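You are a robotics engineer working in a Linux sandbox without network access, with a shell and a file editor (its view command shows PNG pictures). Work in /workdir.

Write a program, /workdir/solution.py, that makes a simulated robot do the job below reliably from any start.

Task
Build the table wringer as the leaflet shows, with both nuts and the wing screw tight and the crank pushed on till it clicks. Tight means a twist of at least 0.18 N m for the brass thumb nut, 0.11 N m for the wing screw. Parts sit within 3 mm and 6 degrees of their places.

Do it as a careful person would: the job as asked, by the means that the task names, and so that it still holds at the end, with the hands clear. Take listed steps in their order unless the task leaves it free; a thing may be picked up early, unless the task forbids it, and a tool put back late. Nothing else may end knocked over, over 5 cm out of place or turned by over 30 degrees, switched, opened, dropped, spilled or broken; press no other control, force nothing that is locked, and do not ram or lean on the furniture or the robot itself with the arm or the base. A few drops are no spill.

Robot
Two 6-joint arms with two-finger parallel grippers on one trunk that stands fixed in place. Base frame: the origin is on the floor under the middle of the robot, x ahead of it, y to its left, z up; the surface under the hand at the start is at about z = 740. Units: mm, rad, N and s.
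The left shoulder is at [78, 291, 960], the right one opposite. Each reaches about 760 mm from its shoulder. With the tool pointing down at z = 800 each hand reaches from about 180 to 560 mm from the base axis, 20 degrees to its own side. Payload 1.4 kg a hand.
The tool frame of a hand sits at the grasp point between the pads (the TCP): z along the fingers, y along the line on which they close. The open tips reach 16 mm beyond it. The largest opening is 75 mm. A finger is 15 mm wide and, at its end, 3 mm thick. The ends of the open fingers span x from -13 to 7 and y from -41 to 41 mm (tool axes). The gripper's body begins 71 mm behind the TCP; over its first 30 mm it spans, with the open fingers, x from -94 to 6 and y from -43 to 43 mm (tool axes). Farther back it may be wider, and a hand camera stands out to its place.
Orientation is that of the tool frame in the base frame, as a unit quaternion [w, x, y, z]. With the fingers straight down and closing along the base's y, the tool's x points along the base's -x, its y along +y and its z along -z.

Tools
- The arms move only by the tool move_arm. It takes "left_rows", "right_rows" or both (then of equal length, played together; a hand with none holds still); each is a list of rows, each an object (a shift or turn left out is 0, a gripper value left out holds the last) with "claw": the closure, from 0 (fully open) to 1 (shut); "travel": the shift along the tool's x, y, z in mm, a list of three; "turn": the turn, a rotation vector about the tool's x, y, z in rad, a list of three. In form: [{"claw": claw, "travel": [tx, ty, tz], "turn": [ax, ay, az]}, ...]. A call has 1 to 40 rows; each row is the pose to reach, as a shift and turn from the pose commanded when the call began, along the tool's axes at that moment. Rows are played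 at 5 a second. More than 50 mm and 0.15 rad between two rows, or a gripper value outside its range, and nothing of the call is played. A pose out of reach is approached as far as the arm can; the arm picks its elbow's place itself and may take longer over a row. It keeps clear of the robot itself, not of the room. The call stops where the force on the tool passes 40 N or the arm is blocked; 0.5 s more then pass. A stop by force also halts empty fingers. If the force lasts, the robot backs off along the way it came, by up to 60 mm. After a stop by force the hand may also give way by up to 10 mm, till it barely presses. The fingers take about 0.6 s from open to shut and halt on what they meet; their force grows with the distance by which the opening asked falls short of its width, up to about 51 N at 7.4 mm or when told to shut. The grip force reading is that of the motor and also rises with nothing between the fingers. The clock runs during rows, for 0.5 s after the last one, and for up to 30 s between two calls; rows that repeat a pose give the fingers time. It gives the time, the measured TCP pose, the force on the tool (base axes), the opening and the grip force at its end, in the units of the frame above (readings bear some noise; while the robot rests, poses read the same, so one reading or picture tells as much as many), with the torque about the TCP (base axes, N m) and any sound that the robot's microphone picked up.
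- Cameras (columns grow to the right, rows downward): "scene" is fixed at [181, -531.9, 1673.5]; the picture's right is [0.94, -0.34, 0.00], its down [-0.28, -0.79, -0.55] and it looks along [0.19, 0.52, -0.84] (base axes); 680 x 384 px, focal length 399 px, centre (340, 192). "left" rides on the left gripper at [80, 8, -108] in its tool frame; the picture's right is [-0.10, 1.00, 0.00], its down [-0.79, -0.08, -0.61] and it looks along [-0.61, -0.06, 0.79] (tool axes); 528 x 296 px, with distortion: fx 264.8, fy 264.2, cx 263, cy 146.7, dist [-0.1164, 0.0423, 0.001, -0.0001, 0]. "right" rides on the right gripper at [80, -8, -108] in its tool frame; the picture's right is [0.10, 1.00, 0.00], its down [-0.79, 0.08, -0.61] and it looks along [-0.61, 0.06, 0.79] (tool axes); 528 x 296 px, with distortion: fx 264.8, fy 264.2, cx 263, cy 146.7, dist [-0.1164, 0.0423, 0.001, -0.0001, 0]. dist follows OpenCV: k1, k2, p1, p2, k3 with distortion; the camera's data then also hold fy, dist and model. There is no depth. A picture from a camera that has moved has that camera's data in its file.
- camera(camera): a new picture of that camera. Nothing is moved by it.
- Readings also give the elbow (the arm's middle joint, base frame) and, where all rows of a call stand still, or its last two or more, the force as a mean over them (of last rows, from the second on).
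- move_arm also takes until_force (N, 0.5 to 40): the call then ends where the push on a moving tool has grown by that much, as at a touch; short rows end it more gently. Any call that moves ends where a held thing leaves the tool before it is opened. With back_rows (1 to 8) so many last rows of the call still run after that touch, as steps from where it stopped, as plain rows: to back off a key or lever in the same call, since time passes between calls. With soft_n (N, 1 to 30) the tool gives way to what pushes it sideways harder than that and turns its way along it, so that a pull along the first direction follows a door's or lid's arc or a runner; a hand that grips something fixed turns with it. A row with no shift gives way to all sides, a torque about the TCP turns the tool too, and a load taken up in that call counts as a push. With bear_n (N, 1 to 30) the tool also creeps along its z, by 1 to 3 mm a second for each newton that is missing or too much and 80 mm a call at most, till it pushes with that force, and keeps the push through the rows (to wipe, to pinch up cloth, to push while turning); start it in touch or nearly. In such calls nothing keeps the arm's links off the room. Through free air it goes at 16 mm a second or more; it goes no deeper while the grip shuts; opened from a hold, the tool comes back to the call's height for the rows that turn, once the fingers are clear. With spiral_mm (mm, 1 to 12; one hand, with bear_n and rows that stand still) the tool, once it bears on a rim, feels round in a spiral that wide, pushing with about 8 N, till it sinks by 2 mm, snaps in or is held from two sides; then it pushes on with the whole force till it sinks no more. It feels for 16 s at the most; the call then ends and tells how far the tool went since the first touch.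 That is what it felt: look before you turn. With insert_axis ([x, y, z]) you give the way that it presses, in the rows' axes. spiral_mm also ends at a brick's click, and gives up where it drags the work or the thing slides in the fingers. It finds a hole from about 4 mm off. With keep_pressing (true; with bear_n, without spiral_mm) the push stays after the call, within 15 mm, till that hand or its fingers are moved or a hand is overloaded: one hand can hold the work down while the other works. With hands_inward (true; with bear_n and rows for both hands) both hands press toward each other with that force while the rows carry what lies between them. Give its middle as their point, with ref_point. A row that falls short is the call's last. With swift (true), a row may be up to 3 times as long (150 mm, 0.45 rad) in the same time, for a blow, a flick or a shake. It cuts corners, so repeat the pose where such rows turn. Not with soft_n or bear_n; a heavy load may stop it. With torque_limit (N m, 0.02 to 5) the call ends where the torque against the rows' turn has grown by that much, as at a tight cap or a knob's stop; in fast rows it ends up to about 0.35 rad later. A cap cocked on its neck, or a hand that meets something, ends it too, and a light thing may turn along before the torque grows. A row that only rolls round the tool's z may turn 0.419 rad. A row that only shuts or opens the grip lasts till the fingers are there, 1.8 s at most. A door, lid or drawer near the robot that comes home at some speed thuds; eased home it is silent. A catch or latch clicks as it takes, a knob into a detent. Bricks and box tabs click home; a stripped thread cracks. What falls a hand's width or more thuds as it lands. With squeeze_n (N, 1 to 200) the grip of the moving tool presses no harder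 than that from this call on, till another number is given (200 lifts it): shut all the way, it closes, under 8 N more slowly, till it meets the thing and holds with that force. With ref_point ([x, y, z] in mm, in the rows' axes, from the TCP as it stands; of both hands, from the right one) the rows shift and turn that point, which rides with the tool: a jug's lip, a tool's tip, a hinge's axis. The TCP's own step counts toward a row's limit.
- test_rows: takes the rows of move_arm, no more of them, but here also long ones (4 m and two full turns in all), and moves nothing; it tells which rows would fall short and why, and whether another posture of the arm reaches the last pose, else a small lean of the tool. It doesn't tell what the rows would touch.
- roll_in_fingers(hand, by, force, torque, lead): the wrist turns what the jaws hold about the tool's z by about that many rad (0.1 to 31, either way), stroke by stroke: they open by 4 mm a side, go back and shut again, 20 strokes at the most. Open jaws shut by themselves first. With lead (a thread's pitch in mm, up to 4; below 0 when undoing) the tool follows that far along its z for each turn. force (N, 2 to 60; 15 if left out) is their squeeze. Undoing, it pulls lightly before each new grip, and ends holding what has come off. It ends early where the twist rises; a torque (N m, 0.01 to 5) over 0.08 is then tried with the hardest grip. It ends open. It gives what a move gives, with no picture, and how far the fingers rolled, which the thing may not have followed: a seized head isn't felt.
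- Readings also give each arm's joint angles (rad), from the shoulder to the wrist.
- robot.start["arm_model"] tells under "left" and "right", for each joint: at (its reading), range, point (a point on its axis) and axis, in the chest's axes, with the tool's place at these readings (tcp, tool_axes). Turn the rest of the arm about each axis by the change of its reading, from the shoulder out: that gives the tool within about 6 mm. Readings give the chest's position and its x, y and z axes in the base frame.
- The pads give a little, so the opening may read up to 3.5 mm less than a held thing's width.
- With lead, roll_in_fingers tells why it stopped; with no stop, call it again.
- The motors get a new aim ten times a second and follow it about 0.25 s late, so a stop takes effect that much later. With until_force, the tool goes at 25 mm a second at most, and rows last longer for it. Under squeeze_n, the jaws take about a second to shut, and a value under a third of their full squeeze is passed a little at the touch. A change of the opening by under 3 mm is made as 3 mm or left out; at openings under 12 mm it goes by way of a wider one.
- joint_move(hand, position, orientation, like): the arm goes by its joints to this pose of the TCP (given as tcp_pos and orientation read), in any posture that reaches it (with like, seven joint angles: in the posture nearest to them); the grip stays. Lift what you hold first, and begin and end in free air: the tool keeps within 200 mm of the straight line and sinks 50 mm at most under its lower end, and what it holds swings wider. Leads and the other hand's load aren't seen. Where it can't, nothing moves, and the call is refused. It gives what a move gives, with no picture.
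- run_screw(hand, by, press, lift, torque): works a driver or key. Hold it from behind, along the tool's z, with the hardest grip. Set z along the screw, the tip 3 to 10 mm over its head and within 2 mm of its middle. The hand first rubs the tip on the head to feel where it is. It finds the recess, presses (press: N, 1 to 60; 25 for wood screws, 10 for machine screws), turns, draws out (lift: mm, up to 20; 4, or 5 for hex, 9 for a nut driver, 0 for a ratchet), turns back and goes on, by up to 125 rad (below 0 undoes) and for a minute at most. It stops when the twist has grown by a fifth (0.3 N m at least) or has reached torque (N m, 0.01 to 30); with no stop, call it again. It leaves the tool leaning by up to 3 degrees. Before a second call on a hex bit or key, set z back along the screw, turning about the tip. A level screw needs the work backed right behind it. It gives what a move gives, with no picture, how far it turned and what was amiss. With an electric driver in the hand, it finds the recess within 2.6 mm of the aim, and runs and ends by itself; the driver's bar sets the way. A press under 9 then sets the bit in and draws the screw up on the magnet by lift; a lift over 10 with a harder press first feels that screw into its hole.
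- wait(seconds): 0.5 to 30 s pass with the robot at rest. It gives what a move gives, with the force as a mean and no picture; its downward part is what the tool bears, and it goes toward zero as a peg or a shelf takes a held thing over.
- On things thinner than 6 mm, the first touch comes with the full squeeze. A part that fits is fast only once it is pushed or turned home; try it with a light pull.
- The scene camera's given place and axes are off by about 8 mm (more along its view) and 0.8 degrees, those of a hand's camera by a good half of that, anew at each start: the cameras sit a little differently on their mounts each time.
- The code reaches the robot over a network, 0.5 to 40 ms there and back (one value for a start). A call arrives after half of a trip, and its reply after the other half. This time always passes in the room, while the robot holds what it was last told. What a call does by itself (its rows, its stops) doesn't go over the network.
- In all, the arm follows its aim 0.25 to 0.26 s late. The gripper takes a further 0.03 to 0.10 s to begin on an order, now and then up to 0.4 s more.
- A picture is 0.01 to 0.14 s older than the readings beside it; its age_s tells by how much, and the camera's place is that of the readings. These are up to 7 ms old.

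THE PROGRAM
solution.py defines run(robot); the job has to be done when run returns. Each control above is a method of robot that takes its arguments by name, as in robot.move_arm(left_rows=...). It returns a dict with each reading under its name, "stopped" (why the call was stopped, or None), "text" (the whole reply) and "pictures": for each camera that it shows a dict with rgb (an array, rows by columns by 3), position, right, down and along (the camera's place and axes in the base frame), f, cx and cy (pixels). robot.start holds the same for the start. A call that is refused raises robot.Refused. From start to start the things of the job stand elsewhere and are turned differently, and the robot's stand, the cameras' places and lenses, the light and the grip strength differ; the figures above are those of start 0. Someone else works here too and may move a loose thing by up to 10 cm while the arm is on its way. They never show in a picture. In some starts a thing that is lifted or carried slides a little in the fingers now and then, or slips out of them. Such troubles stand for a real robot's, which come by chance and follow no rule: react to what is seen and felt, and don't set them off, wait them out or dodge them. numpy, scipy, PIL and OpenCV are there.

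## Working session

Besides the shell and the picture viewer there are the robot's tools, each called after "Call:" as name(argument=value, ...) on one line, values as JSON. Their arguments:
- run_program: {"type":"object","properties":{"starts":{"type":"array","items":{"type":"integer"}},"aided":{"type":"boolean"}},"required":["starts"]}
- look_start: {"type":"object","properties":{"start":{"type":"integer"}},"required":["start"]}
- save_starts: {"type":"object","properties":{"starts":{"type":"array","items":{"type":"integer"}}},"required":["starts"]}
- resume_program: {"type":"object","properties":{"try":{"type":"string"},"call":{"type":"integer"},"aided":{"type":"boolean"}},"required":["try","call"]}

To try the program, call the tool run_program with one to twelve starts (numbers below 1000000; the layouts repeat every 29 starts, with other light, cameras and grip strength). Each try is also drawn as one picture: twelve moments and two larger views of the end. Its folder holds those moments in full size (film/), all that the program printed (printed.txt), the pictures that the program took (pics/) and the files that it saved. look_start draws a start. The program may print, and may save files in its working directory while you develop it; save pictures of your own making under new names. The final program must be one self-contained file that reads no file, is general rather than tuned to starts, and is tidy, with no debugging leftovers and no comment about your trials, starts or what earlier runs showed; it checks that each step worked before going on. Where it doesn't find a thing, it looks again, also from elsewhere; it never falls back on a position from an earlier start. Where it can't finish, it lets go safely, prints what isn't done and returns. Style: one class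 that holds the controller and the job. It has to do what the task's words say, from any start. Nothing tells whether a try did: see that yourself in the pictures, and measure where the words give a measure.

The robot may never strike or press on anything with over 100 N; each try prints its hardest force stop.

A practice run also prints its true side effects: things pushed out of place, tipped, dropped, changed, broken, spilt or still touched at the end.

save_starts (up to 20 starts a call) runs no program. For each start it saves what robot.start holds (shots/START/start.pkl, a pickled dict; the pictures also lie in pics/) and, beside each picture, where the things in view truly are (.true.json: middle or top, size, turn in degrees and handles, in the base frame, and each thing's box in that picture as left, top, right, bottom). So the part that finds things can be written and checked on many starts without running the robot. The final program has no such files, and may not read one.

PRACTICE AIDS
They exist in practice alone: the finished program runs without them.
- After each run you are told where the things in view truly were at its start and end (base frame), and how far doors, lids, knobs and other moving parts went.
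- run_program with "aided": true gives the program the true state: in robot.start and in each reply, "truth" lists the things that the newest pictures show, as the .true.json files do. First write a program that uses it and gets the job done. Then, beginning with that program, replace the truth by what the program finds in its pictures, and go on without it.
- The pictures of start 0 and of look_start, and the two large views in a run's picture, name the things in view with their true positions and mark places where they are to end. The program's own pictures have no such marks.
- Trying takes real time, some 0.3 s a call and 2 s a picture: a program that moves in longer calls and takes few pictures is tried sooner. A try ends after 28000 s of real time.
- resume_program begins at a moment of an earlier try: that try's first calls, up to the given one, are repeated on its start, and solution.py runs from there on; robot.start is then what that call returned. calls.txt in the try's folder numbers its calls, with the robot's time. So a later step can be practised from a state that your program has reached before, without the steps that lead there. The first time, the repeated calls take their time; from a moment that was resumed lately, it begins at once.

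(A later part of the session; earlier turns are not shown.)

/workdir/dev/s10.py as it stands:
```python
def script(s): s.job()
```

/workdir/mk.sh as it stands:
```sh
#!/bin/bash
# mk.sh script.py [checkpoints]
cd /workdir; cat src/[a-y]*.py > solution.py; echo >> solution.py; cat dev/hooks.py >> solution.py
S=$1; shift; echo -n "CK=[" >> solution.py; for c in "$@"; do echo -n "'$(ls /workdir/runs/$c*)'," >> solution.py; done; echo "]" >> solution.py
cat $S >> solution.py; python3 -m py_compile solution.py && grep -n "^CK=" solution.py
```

Call:
run_program(starts=[112,113,114,115,117,118,125,133])

```text
start 112: the program ran to its end; ended at 1273 s after 761 calls; force stops 6, the hardest at 50 N; side effects: mg idler is still touched; picture: runs/039_start112/film.png
truly, at the start (base frame, mm): wringer frame middle [465.0, 2.0, 849.0], turned 87.0 degrees; drip pan middle [265.0, 445.0, 750.0], turned -100.0 degrees; bronze bearing middle [371.0, 160.0, 751.0], turned 4.0 degrees; pressure block middle [192.0, -112.0, 753.0], turned 133.0 degrees; bronze bearing middle [545.0, 220.0, 751.0], turned -136.0 degrees; pressure block middle [582.0, -36.0, 753.0], turned 102.0 degrees; wooden roller middle [412.0, 388.0, 770.0], turned 0.0 degrees; top roller middle [494.0, 398.0, 770.0], turned -180.0 degrees; leaf spring middle [322.0, 115.0, 750.0], turned 95.0 degrees; top beam middle [209.0, 216.0, 750.0], turned 92.0 degrees; steel collar middle [228.0, -162.0, 746.0], turned -50.0 degrees; feed board middle [543.0, -363.0, 746.0], turned -176.0 degrees; cloth guide middle [631.0, -102.0, 751.0], turned 64.0 degrees; steel collar middle [260.0, -94.0, 746.0], turned 31.0 degrees; feed board middle [580.0, -206.0, 746.0], turned 3.0 degrees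; cloth guide middle [344.0, -408.0, 751.0], turned 94.0 degrees
truly, at the end (base frame, mm): wringer frame middle [480.0, -168.0, 849.0], turned 42.0 degrees; drip pan middle [482.0, -165.0, 764.0], turned 41.0 degrees; pressure block middle [558.0, -98.0, 876.0], turned -138.0 degrees; bronze bearing middle [408.0, -231.0, 809.0], turned 42.0 degrees; pressure block middle [168.0, -71.0, 753.0], turned -47.0 degrees; wooden roller middle [491.0, -159.0, 820.0], turned 132.0 degrees; top roller middle [485.0, -164.0, 864.0], turned -48.0 degrees; leaf spring middle [470.0, -133.0, 849.0], turned 25.0 degrees; top beam middle [395.0, -92.0, 799.0], turned 17.0 degrees; steel collar middle [194.0, -95.0, 746.0], turned 19.0 degrees; feed board middle [543.0, -363.0, 746.0], turned -176.0 degrees; cloth guide middle [631.0, -102.0, 751.0], turned 64.0 degrees; steel collar middle [470.0, 86.0, 746.0], turned 2.0 degrees; feed board middle [592.0, -228.0, 746.0], turned 23.0 degrees; cloth guide middle [344.0, -408.0, 751.0], turned 94.0 degrees; brass thumb nut middle [378.0, -255.0, 748.0], turned -156.0 degrees
Setback: the pan has slid in the fingers.
Setback: the pan has slid in the fingers.
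Setback: the left hand was stopped: stopped in row 11 (left hand): the held thing left the tool; the commanded pose is now the measured one.
Setback: the left hand was stopped: stopped in row 14 (left hand): the held thing left the tool; the commanded pose is now the measured one.
Setback: the block is not where it was.
Setback: the right hand was stopped: stopped in row 7 (right hand): the held thing left the tool; the commanded pose is now the measured one.
Setback: the collar does not sit in its place.
Setback: the right hand was stopped: stopped in row 4 (right hand): the force on the tool passed its limit at 44 N (the readings are from after the stop); the commanded pose is now the measured one.
Setback: the right hand was stopped: stopped in row 6 (right hand): the force on the tool passed its limit at 50 N (the readings are from after the stop); the commanded pose is now the measured one.
Setback: the right hand was stopped: stopped in row 6 (right hand): the force on the tool passed its limit at 49 N (the readings are from after the stop); the commanded pose is now the measured one.
Setback: the right hand was stopped: stopped in row 6 (right hand): the force on the tool passed its limit at 50 N (the readings are from after the stop); the commanded pose is now the measured one.
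CRASH <run_path>.Setback: the right hand was stopped: stopped in row 6 (right hand): the force on the tool passed its limit at 50 N (the readings are from after the stop); the commanded pose is now the measured one

start 113: the program ran to its end; ended at 1502 s after 835 calls; force stops 0; side effects: none; picture: runs/039_start113/film.png
truly, at the start (base frame, mm): wringer frame middle [475.0, 155.0, 849.0], turned -90.0 degrees; drip pan middle [318.0, 562.0, 750.0], turned 136.0 degrees; bronze bearing middle [260.0, 325.0, 751.0], turned 164.0 degrees; pressure block middle [247.0, 119.0, 753.0], turned -55.0 degrees; bronze bearing middle [341.0, 279.0, 751.0], turned -87.0 degrees; pressure block middle [603.0, 180.0, 753.0], turned 21.0 degrees; wooden roller middle [501.0, 515.0, 770.0], turned -13.0 degrees; top roller middle [583.0, 505.0, 770.0], turned 167.0 degrees; leaf spring middle [379.0, 203.0, 750.0], turned 91.0 degrees; top beam middle [315.0, 108.0, 750.0], turned -89.0 degrees; steel collar middle [236.0, -66.0, 746.0], turned -55.0 degrees; feed board middle [470.0, -115.0, 746.0], turned -88.0 degrees; cloth guide middle [424.0, -316.0, 751.0], turned -177.0 degrees; steel collar middle [501.0, -243.0, 746.0], turned 60.0 degrees; feed board middle [545.0, -60.0, 746.0], turned -95.0 degrees; cloth guide middle [385.0, -16.0, 751.0], turned 90.0 degrees
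truly, at the end (base frame, mm): wringer frame middle [371.0, 154.0, 849.0], turned -137.0 degrees; drip pan middle [367.0, 152.0, 764.0], turned 43.0 degrees; pressure block middle [294.0, 82.0, 876.0], turned 43.0 degrees; bronze bearing middle [294.0, 82.0, 809.0], turned -135.0 degrees; pressure block middle [440.0, 219.0, 876.0], turned 43.0 degrees; wooden roller middle [361.0, 144.0, 820.0], turned 133.0 degrees; top roller middle [368.0, 152.0, 864.0], turned -47.0 degrees; leaf spring middle [368.0, 150.0, 895.0], turned -137.0 degrees; top beam middle [368.0, 152.0, 926.0], turned -136.0 degrees; steel collar middle [265.0, -182.0, 750.0], turned 102.0 degrees; cloth guide middle [424.0, -316.0, 751.0], turned -177.0 degrees; steel collar middle [463.0, 359.0, 750.0], turned 133.0 degrees; feed board middle [545.0, -60.0, 746.0], turned -95.0 degrees; brass thumb nut middle [296.0, 110.0, 940.0], turned -37.0 degrees; brass thumb nut middle [319.0, 126.0, 940.0], turned -78.0 degrees; wing screw middle [316.0, -88.0, 748.0], turned -40.0 degrees
Setback: the nut does not get tight.
Setback: the nut does not get tight.
Setback: not found: nut.
Setback: not found: nut.
Setback: not found: nut.
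CRASH <run_path>.Setback: not found: nut

start 114: the program ran to its end; ended at 844 s after 437 calls; force stops 1, the hardest at 40 N; side effects: none; picture: runs/039_start114/film.png
truly, at the start (base frame, mm): wringer frame middle [475.0, 11.0, 849.0], turned -94.0 degrees; drip pan middle [318.0, 467.0, 750.0], turned -76.0 degrees; bronze bearing middle [234.0, 262.0, 751.0], turned 138.0 degrees; pressure block middle [366.0, 15.0, 753.0], turned 172.0 degrees; bronze bearing middle [359.0, 90.0, 751.0], turned 9.0 degrees; pressure block middle [705.0, -281.0, 753.0], turned 65.0 degrees; wooden roller middle [445.0, 307.0, 770.0], turned -7.0 degrees; top roller middle [527.0, 306.0, 770.0], turned 173.0 degrees; leaf spring middle [311.0, -24.0, 750.0], turned -88.0 degrees; top beam middle [232.0, 56.0, 750.0], turned -80.0 degrees; steel collar middle [267.0, -249.0, 746.0], turned -180.0 degrees; feed board middle [371.0, -222.0, 746.0], turned -88.0 degrees; cloth guide middle [359.0, -507.0, 751.0], turned -161.0 degrees; steel collar middle [621.0, -365.0, 746.0], turned -113.0 degrees; feed board middle [469.0, -277.0, 746.0], turned 67.0 degrees; cloth guide middle [271.0, -360.0, 751.0], turned -16.0 degrees
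truly, at the end (base frame, mm): wringer frame middle [350.0, 9.0, 849.0], turned -144.0 degrees; drip pan middle [346.0, 6.0, 764.0], turned -144.0 degrees; bronze bearing middle [234.0, 262.0, 751.0], turned 138.0 degrees; pressure block middle [347.0, 267.0, 753.0], turned -61.0 degrees; pressure block middle [705.0, -281.0, 753.0], turned 65.0 degrees; wooden roller middle [445.0, 307.0, 770.0], turned -7.0 degrees; top roller middle [527.0, 306.0, 770.0], turned 173.0 degrees; leaf spring middle [284.0, -542.0, 750.0], turned 150.0 degrees; top beam middle [500.0, 537.0, 750.0], turned 150.0 degrees; feed board middle [381.0, -177.0, 746.0], turned -84.0 degrees; cloth guide middle [359.0, -507.0, 751.0], turned -161.0 degrees; feed board middle [469.0, -277.0, 746.0], turned 67.0 degrees; cloth guide middle [271.0, -360.0, 751.0], turned -16.0 degrees; brass thumb nut middle [413.0, -484.0, 748.0], turned 149.0 degrees; crank middle [254.0, -429.0, 752.0], turned -9.0 degrees; screw stand middle [355.0, -375.0, 759.0], turned -90.0 degrees
Setback: the pan does not sit in its place.
Setback: no camera can be brought to where it is needed.
Setback: the bearing is not where it was.
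Setback: not found: bearing.
Setback: not found: bearing.
Setback: not found: bearing.
CRASH <run_path>.Setback: not found: bearing

start 115: the program ran to its end; ended at 985 s after 533 calls; force stops 0; side effects: none; picture: runs/039_start115/film.png
truly, at the start (base frame, mm): wringer frame middle [532.0, 84.0, 849.0], turned -95.0 degrees; drip pan middle [394.0, 501.0, 750.0], turned 87.0 degrees; bronze bearing middle [459.0, 268.0, 751.0], turned 62.0 degrees; pressure block middle [319.0, -136.0, 753.0], turned -83.0 degrees; bronze bearing middle [699.0, 76.0, 751.0], turned -44.0 degrees; pressure block middle [793.0, -259.0, 753.0], turned 73.0 degrees; wooden roller middle [535.0, 385.0, 770.0], turned -7.0 degrees; top roller middle [618.0, 385.0, 770.0], turned 173.0 degrees; leaf spring middle [382.0, 78.0, 750.0], turned 72.0 degrees; top beam middle [298.0, 79.0, 750.0], turned 89.0 degrees; steel collar middle [373.0, -72.0, 746.0], turned -146.0 degrees; feed board middle [390.0, -202.0, 746.0], turned 91.0 degrees; cloth guide middle [465.0, -493.0, 751.0], turned -36.0 degrees; steel collar middle [327.0, -200.0, 746.0], turned 118.0 degrees; feed board middle [569.0, -150.0, 746.0], turned -124.0 degrees; cloth guide middle [490.0, -449.0, 751.0], turned -142.0 degrees
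truly, at the end (base frame, mm): wringer frame middle [364.0, 90.0, 849.0], turned -131.0 degrees; drip pan middle [358.0, 87.0, 764.0], turned 49.0 degrees; bronze bearing middle [295.0, 10.0, 809.0], turned 49.0 degrees; pressure block middle [295.0, 9.0, 876.0], turned 50.0 degrees; pressure block middle [793.0, -259.0, 753.0], turned 73.0 degrees; wooden roller middle [353.0, 79.0, 820.0], turned 139.0 degrees; top roller middle [360.0, 85.0, 864.0], turned -41.0 degrees; leaf spring middle [306.0, 511.0, 750.0], turned 91.0 degrees; top beam middle [612.0, -481.0, 750.0], turned 30.0 degrees; steel collar middle [373.0, -72.0, 746.0], turned -146.0 degrees; feed board middle [390.0, -202.0, 746.0], turned 91.0 degrees; cloth guide middle [465.0, -493.0, 751.0], turned -36.0 degrees; steel collar middle [327.0, -200.0, 746.0], turned 118.0 degrees; feed board middle [569.0, -150.0, 746.0], turned -124.0 degrees; cloth guide middle [490.0, -449.0, 751.0], turned -142.0 degrees; brass thumb nut middle [467.0, -393.0, 748.0], turned 161.0 degrees
Setback: the block is out of reach.
Setback: the block is out of reach.
Setback: the block is out of reach.
Setback: the block is out of reach.
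Setback: the block is out of reach.
CRASH <run_path>.Setback: the block is out of reach

start 117: the program ran to its end; ended at 2032 s after 1225 calls; force stops 0; side effects: none; picture: runs/039_start117/film.png
truly, at the start (base frame, mm): wringer frame middle [414.0, -19.0, 849.0], turned -81.0 degrees; drip pan middle [278.0, 380.0, 750.0], turned 66.0 degrees; bronze bearing middle [229.0, 237.0, 751.0], turned 37.0 degrees; pressure block middle [356.0, -503.0, 753.0], turned -40.0 degrees; bronze bearing middle [282.0, 115.0, 751.0], turned -121.0 degrees; pressure block middle [248.0, -227.0, 753.0], turned -9.0 degrees; wooden roller middle [447.0, 258.0, 770.0], turned 21.0 degrees; top roller middle [520.0, 297.0, 770.0], turned -159.0 degrees; leaf spring middle [303.0, -53.0, 750.0], turned -91.0 degrees; top beam middle [227.0, -42.0, 750.0], turned -82.0 degrees; steel collar middle [478.0, -195.0, 746.0], turned -112.0 degrees; feed board middle [409.0, -251.0, 746.0], turned -95.0 degrees; cloth guide middle [267.0, -399.0, 751.0], turned 169.0 degrees; steel collar middle [349.0, -556.0, 746.0], turned 2.0 degrees; feed board middle [671.0, -291.0, 746.0], turned -176.0 degrees; cloth guide middle [507.0, -501.0, 751.0], turned 98.0 degrees
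truly, at the end (base frame, mm): wringer frame middle [376.0, 9.0, 849.0], turned -133.0 degrees; drip pan middle [373.0, 4.0, 764.0], turned 47.0 degrees; pressure block middle [306.0, -68.0, 876.0], turned 47.0 degrees; pressure block middle [441.0, 79.0, 876.0], turned -133.0 degrees; wooden roller middle [367.0, 0.0, 820.0], turned 137.0 degrees; top roller middle [375.0, 6.0, 864.0], turned 137.0 degrees; leaf spring middle [374.0, 7.0, 895.0], turned 47.0 degrees; top beam middle [374.0, 6.0, 926.0], turned 47.0 degrees; steel collar middle [293.0, -58.0, 938.0], turned -124.0 degrees; feed board middle [415.0, -34.0, 834.0], turned -133.0 degrees; cloth guide middle [290.0, 1.0, 851.0], turned -117.0 degrees; steel collar middle [454.0, 68.0, 938.0], turned 48.0 degrees; feed board middle [330.0, 44.0, 834.0], turned -133.0 degrees; cloth guide middle [372.0, 89.0, 851.0], turned -170.0 degrees; brass thumb nut middle [293.0, -57.0, 952.0], turned -29.0 degrees; brass thumb nut middle [453.0, 68.0, 952.0], turned -75.0 degrees
Setback: the beam slipped from the fingers.
BUILT

start 118: the program ran to its end; ended at 2124 s after 1313 calls; force stops 0; side effects: none; picture: runs/039_start118/film.png
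truly, at the start (base frame, mm): wringer frame middle [517.0, 168.0, 849.0], turned 163.0 degrees; drip pan middle [381.0, 448.0, 750.0], turned -104.0 degrees; bronze bearing middle [274.0, 319.0, 751.0], turned 2.0 degrees; pressure block middle [266.0, -87.0, 753.0], turned -128.0 degrees; bronze bearing middle [354.0, 313.0, 751.0], turned -161.0 degrees; pressure block middle [348.0, -381.0, 753.0], turned -91.0 degrees; wooden roller middle [562.0, 425.0, 770.0], turned 6.0 degrees; top roller middle [643.0, 443.0, 770.0], turned -174.0 degrees; leaf spring middle [353.0, 53.0, 750.0], turned -89.0 degrees; top beam middle [255.0, 127.0, 750.0], turned -87.0 degrees; steel collar middle [451.0, -386.0, 746.0], turned -74.0 degrees; feed board middle [619.0, -300.0, 746.0], turned 177.0 degrees; cloth guide middle [598.0, -235.0, 751.0], turned 24.0 degrees; steel collar middle [418.0, -39.0, 746.0], turned 70.0 degrees; feed board middle [570.0, -115.0, 746.0], turned -25.0 degrees; cloth guide middle [591.0, 31.0, 751.0], turned -145.0 degrees
truly, at the end (base frame, mm): wringer frame middle [358.0, 149.0, 849.0], turned 56.0 degrees; drip pan middle [360.0, 154.0, 764.0], turned 55.0 degrees; pressure block middle [304.0, 71.0, 876.0], turned -124.0 degrees; bronze bearing middle [417.0, 236.0, 809.0], turned 56.0 degrees; pressure block middle [416.0, 236.0, 876.0], turned 56.0 degrees; wooden roller middle [365.0, 161.0, 820.0], turned 146.0 degrees; top roller middle [359.0, 153.0, 864.0], turned 146.0 degrees; leaf spring middle [359.0, 153.0, 895.0], turned 56.0 degrees; top beam middle [360.0, 154.0, 926.0], turned 56.0 degrees; steel collar middle [291.0, 80.0, 938.0], turned -16.0 degrees; feed board middle [408.0, 120.0, 834.0], turned -124.0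 degrees; cloth guide middle [441.0, 171.0, 851.0], turned 4.0 degrees; feed board middle [312.0, 188.0, 834.0], turned 56.0 degrees; cloth guide middle [375.0, 72.0, 851.0], turned -16.0 degrees; brass thumb nut middle [430.0, 227.0, 952.0], turned 119.0 degrees; brass thumb nut middle [290.0, 80.0, 952.0], turned 95.0 degrees
Setback: the pan has slid in the fingers.
Setback: the pan has slid in the fingers.
Setback: the pan slipped from the fingers.
Setback: the block is not where it was.
Setback: the board slipped from the fingers.
BUILT

start 125: the program ran to its end; ended at 2193 s after 1299 calls; force stops 0; side effects: none; picture: runs/039_start125/film.png
truly, at the start (base frame, mm): wringer frame middle [516.0, 275.0, 849.0], turned 175.0 degrees; drip pan middle [342.0, 596.0, 750.0], turned -89.0 degrees; bronze bearing middle [286.0, 463.0, 751.0], turned -97.0 degrees; pressure block middle [353.0, 63.0, 753.0], turned -45.0 degrees; bronze bearing middle [640.0, 442.0, 751.0], turned -82.0 degrees; pressure block middle [558.0, 145.0, 753.0], turned -118.0 degrees; wooden roller middle [480.0, 604.0, 770.0], turned 3.0 degrees; top roller middle [562.0, 617.0, 770.0], turned -177.0 degrees; leaf spring middle [346.0, 314.0, 750.0], turned -88.0 degrees; top beam middle [250.0, 312.0, 750.0], turned -92.0 degrees; steel collar middle [295.0, 155.0, 746.0], turned 139.0 degrees; feed board middle [460.0, 6.0, 746.0], turned -95.0 degrees; cloth guide middle [558.0, -153.0, 751.0], turned 161.0 degrees; steel collar middle [639.0, 46.0, 746.0], turned 59.0 degrees; feed board middle [277.0, 38.0, 746.0], turned -90.0 degrees; cloth guide middle [490.0, -139.0, 751.0], turned 153.0 degrees
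truly, at the end (base frame, mm): wringer frame middle [337.0, 226.0, 849.0], turned 63.0 degrees; drip pan middle [339.0, 231.0, 764.0], turned -117.0 degrees; bronze bearing middle [384.0, 320.0, 809.0], turned -117.0 degrees; pressure block middle [384.0, 320.0, 876.0], turned 63.0 degrees; wooden roller middle [343.0, 238.0, 820.0], turned -26.0 degrees; top roller middle [339.0, 232.0, 864.0], turned 153.0 degrees; leaf spring middle [340.0, 232.0, 895.0], turned -117.0 degrees; top beam middle [340.0, 232.0, 926.0], turned -117.0 degrees; feed board middle [288.0, 257.0, 834.0], turned -117.0 degrees; steel collar middle [280.0, 148.0, 938.0], turned 2.0 degrees; brass thumb nut middle [280.0, 149.0, 952.0], turned 25.0 degrees; wing screw middle [340.0, 232.0, 937.0], turned 16.0 degrees; crank middle [408.0, 367.0, 790.0], turned -27.0 degrees; roller rest middle [521.0, 615.0, 747.0], turned -87.0 degrees
Setback: the board is not where it was.
Setback: the bearing slipped from the fingers.
Setback: the screw slipped from the fingers.
Setback: the board slipped from the fingers.
Setback: the crank does not click home.
BUILT

start 133: the program ran to its end; ended at 1427 s after 830 calls; force stops 1, the hardest at 44 N; side effects: none; picture: runs/039_start133/film.png
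truly, at the start (base frame, mm): wringer frame middle [568.0, 230.0, 849.0], turned 156.0 degrees; drip pan middle [412.0, 593.0, 750.0], turned -88.0 degrees; bronze bearing middle [419.0, 377.0, 751.0], turned -87.0 degrees; pressure block middle [491.0, -337.0, 753.0], turned -22.0 degrees; bronze bearing middle [304.0, 513.0, 751.0], turned -77.0 degrees; pressure block middle [347.0, 74.0, 753.0], turned -48.0 degrees; wooden roller middle [561.0, 535.0, 770.0], turned 1.0 degrees; top roller middle [643.0, 546.0, 770.0], turned -179.0 degrees; leaf spring middle [397.0, 187.0, 750.0], turned -91.0 degrees; top beam middle [324.0, 278.0, 750.0], turned -79.0 degrees; steel collar middle [451.0, -59.0, 746.0], turned 118.0 degrees; feed board middle [535.0, 16.0, 746.0], turned -73.0 degrees; cloth guide middle [377.0, -263.0, 751.0], turned 33.0 degrees; steel collar middle [441.0, -311.0, 746.0], turned 64.0 degrees; feed board middle [699.0, -103.0, 746.0], turned -176.0 degrees; cloth guide middle [613.0, -283.0, 751.0], turned -3.0 degrees
truly, at the end (base frame, mm): wringer frame middle [404.0, 116.0, 849.0], turned -136.0 degrees; drip pan middle [400.0, 114.0, 764.0], turned -136.0 degrees; pressure block middle [329.0, 43.0, 876.0], turned 44.0 degrees; bronze bearing middle [472.0, 182.0, 809.0], turned -136.0 degrees; pressure block middle [472.0, 182.0, 897.0], turned 44.0 degrees; wooden roller middle [393.0, 106.0, 820.0], turned 134.0 degrees; top roller middle [402.0, 113.0, 864.0], turned -46.0 degrees; leaf spring middle [415.0, -372.0, 746.0], turned 150.0 degrees; top beam middle [398.0, 443.0, 750.0], turned -179.0 degrees; steel collar middle [451.0, -59.0, 746.0], turned 118.0 degrees; feed board middle [522.0, -80.0, 746.0], turned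 -89.0 degrees; cloth guide middle [377.0, -263.0, 751.0], turned 33.0 degrees; steel collar middle [441.0, -311.0, 746.0], turned 64.0 degrees; feed board middle [699.0, -103.0, 746.0], turned -176.0 degrees; cloth guide middle [613.0, -283.0, 751.0], turned -3.0 degrees; brass thumb nut middle [379.0, -86.0, 748.0], turned 151.0 degrees
Setback: no way is found to bring the frame within reach.
Setback: no way is found to bring the frame within reach.
Setback: the bearing slipped from the fingers.
Setback: the spring can't be made out in the fingers.
Setback: the spring does not go in.
Setback: the spring slipped from the fingers.
Setback: the spring is not where it was.
Setback: the grip on the spring missed.
CRASH <run_path>.Setback: the grip on the spring missed
```

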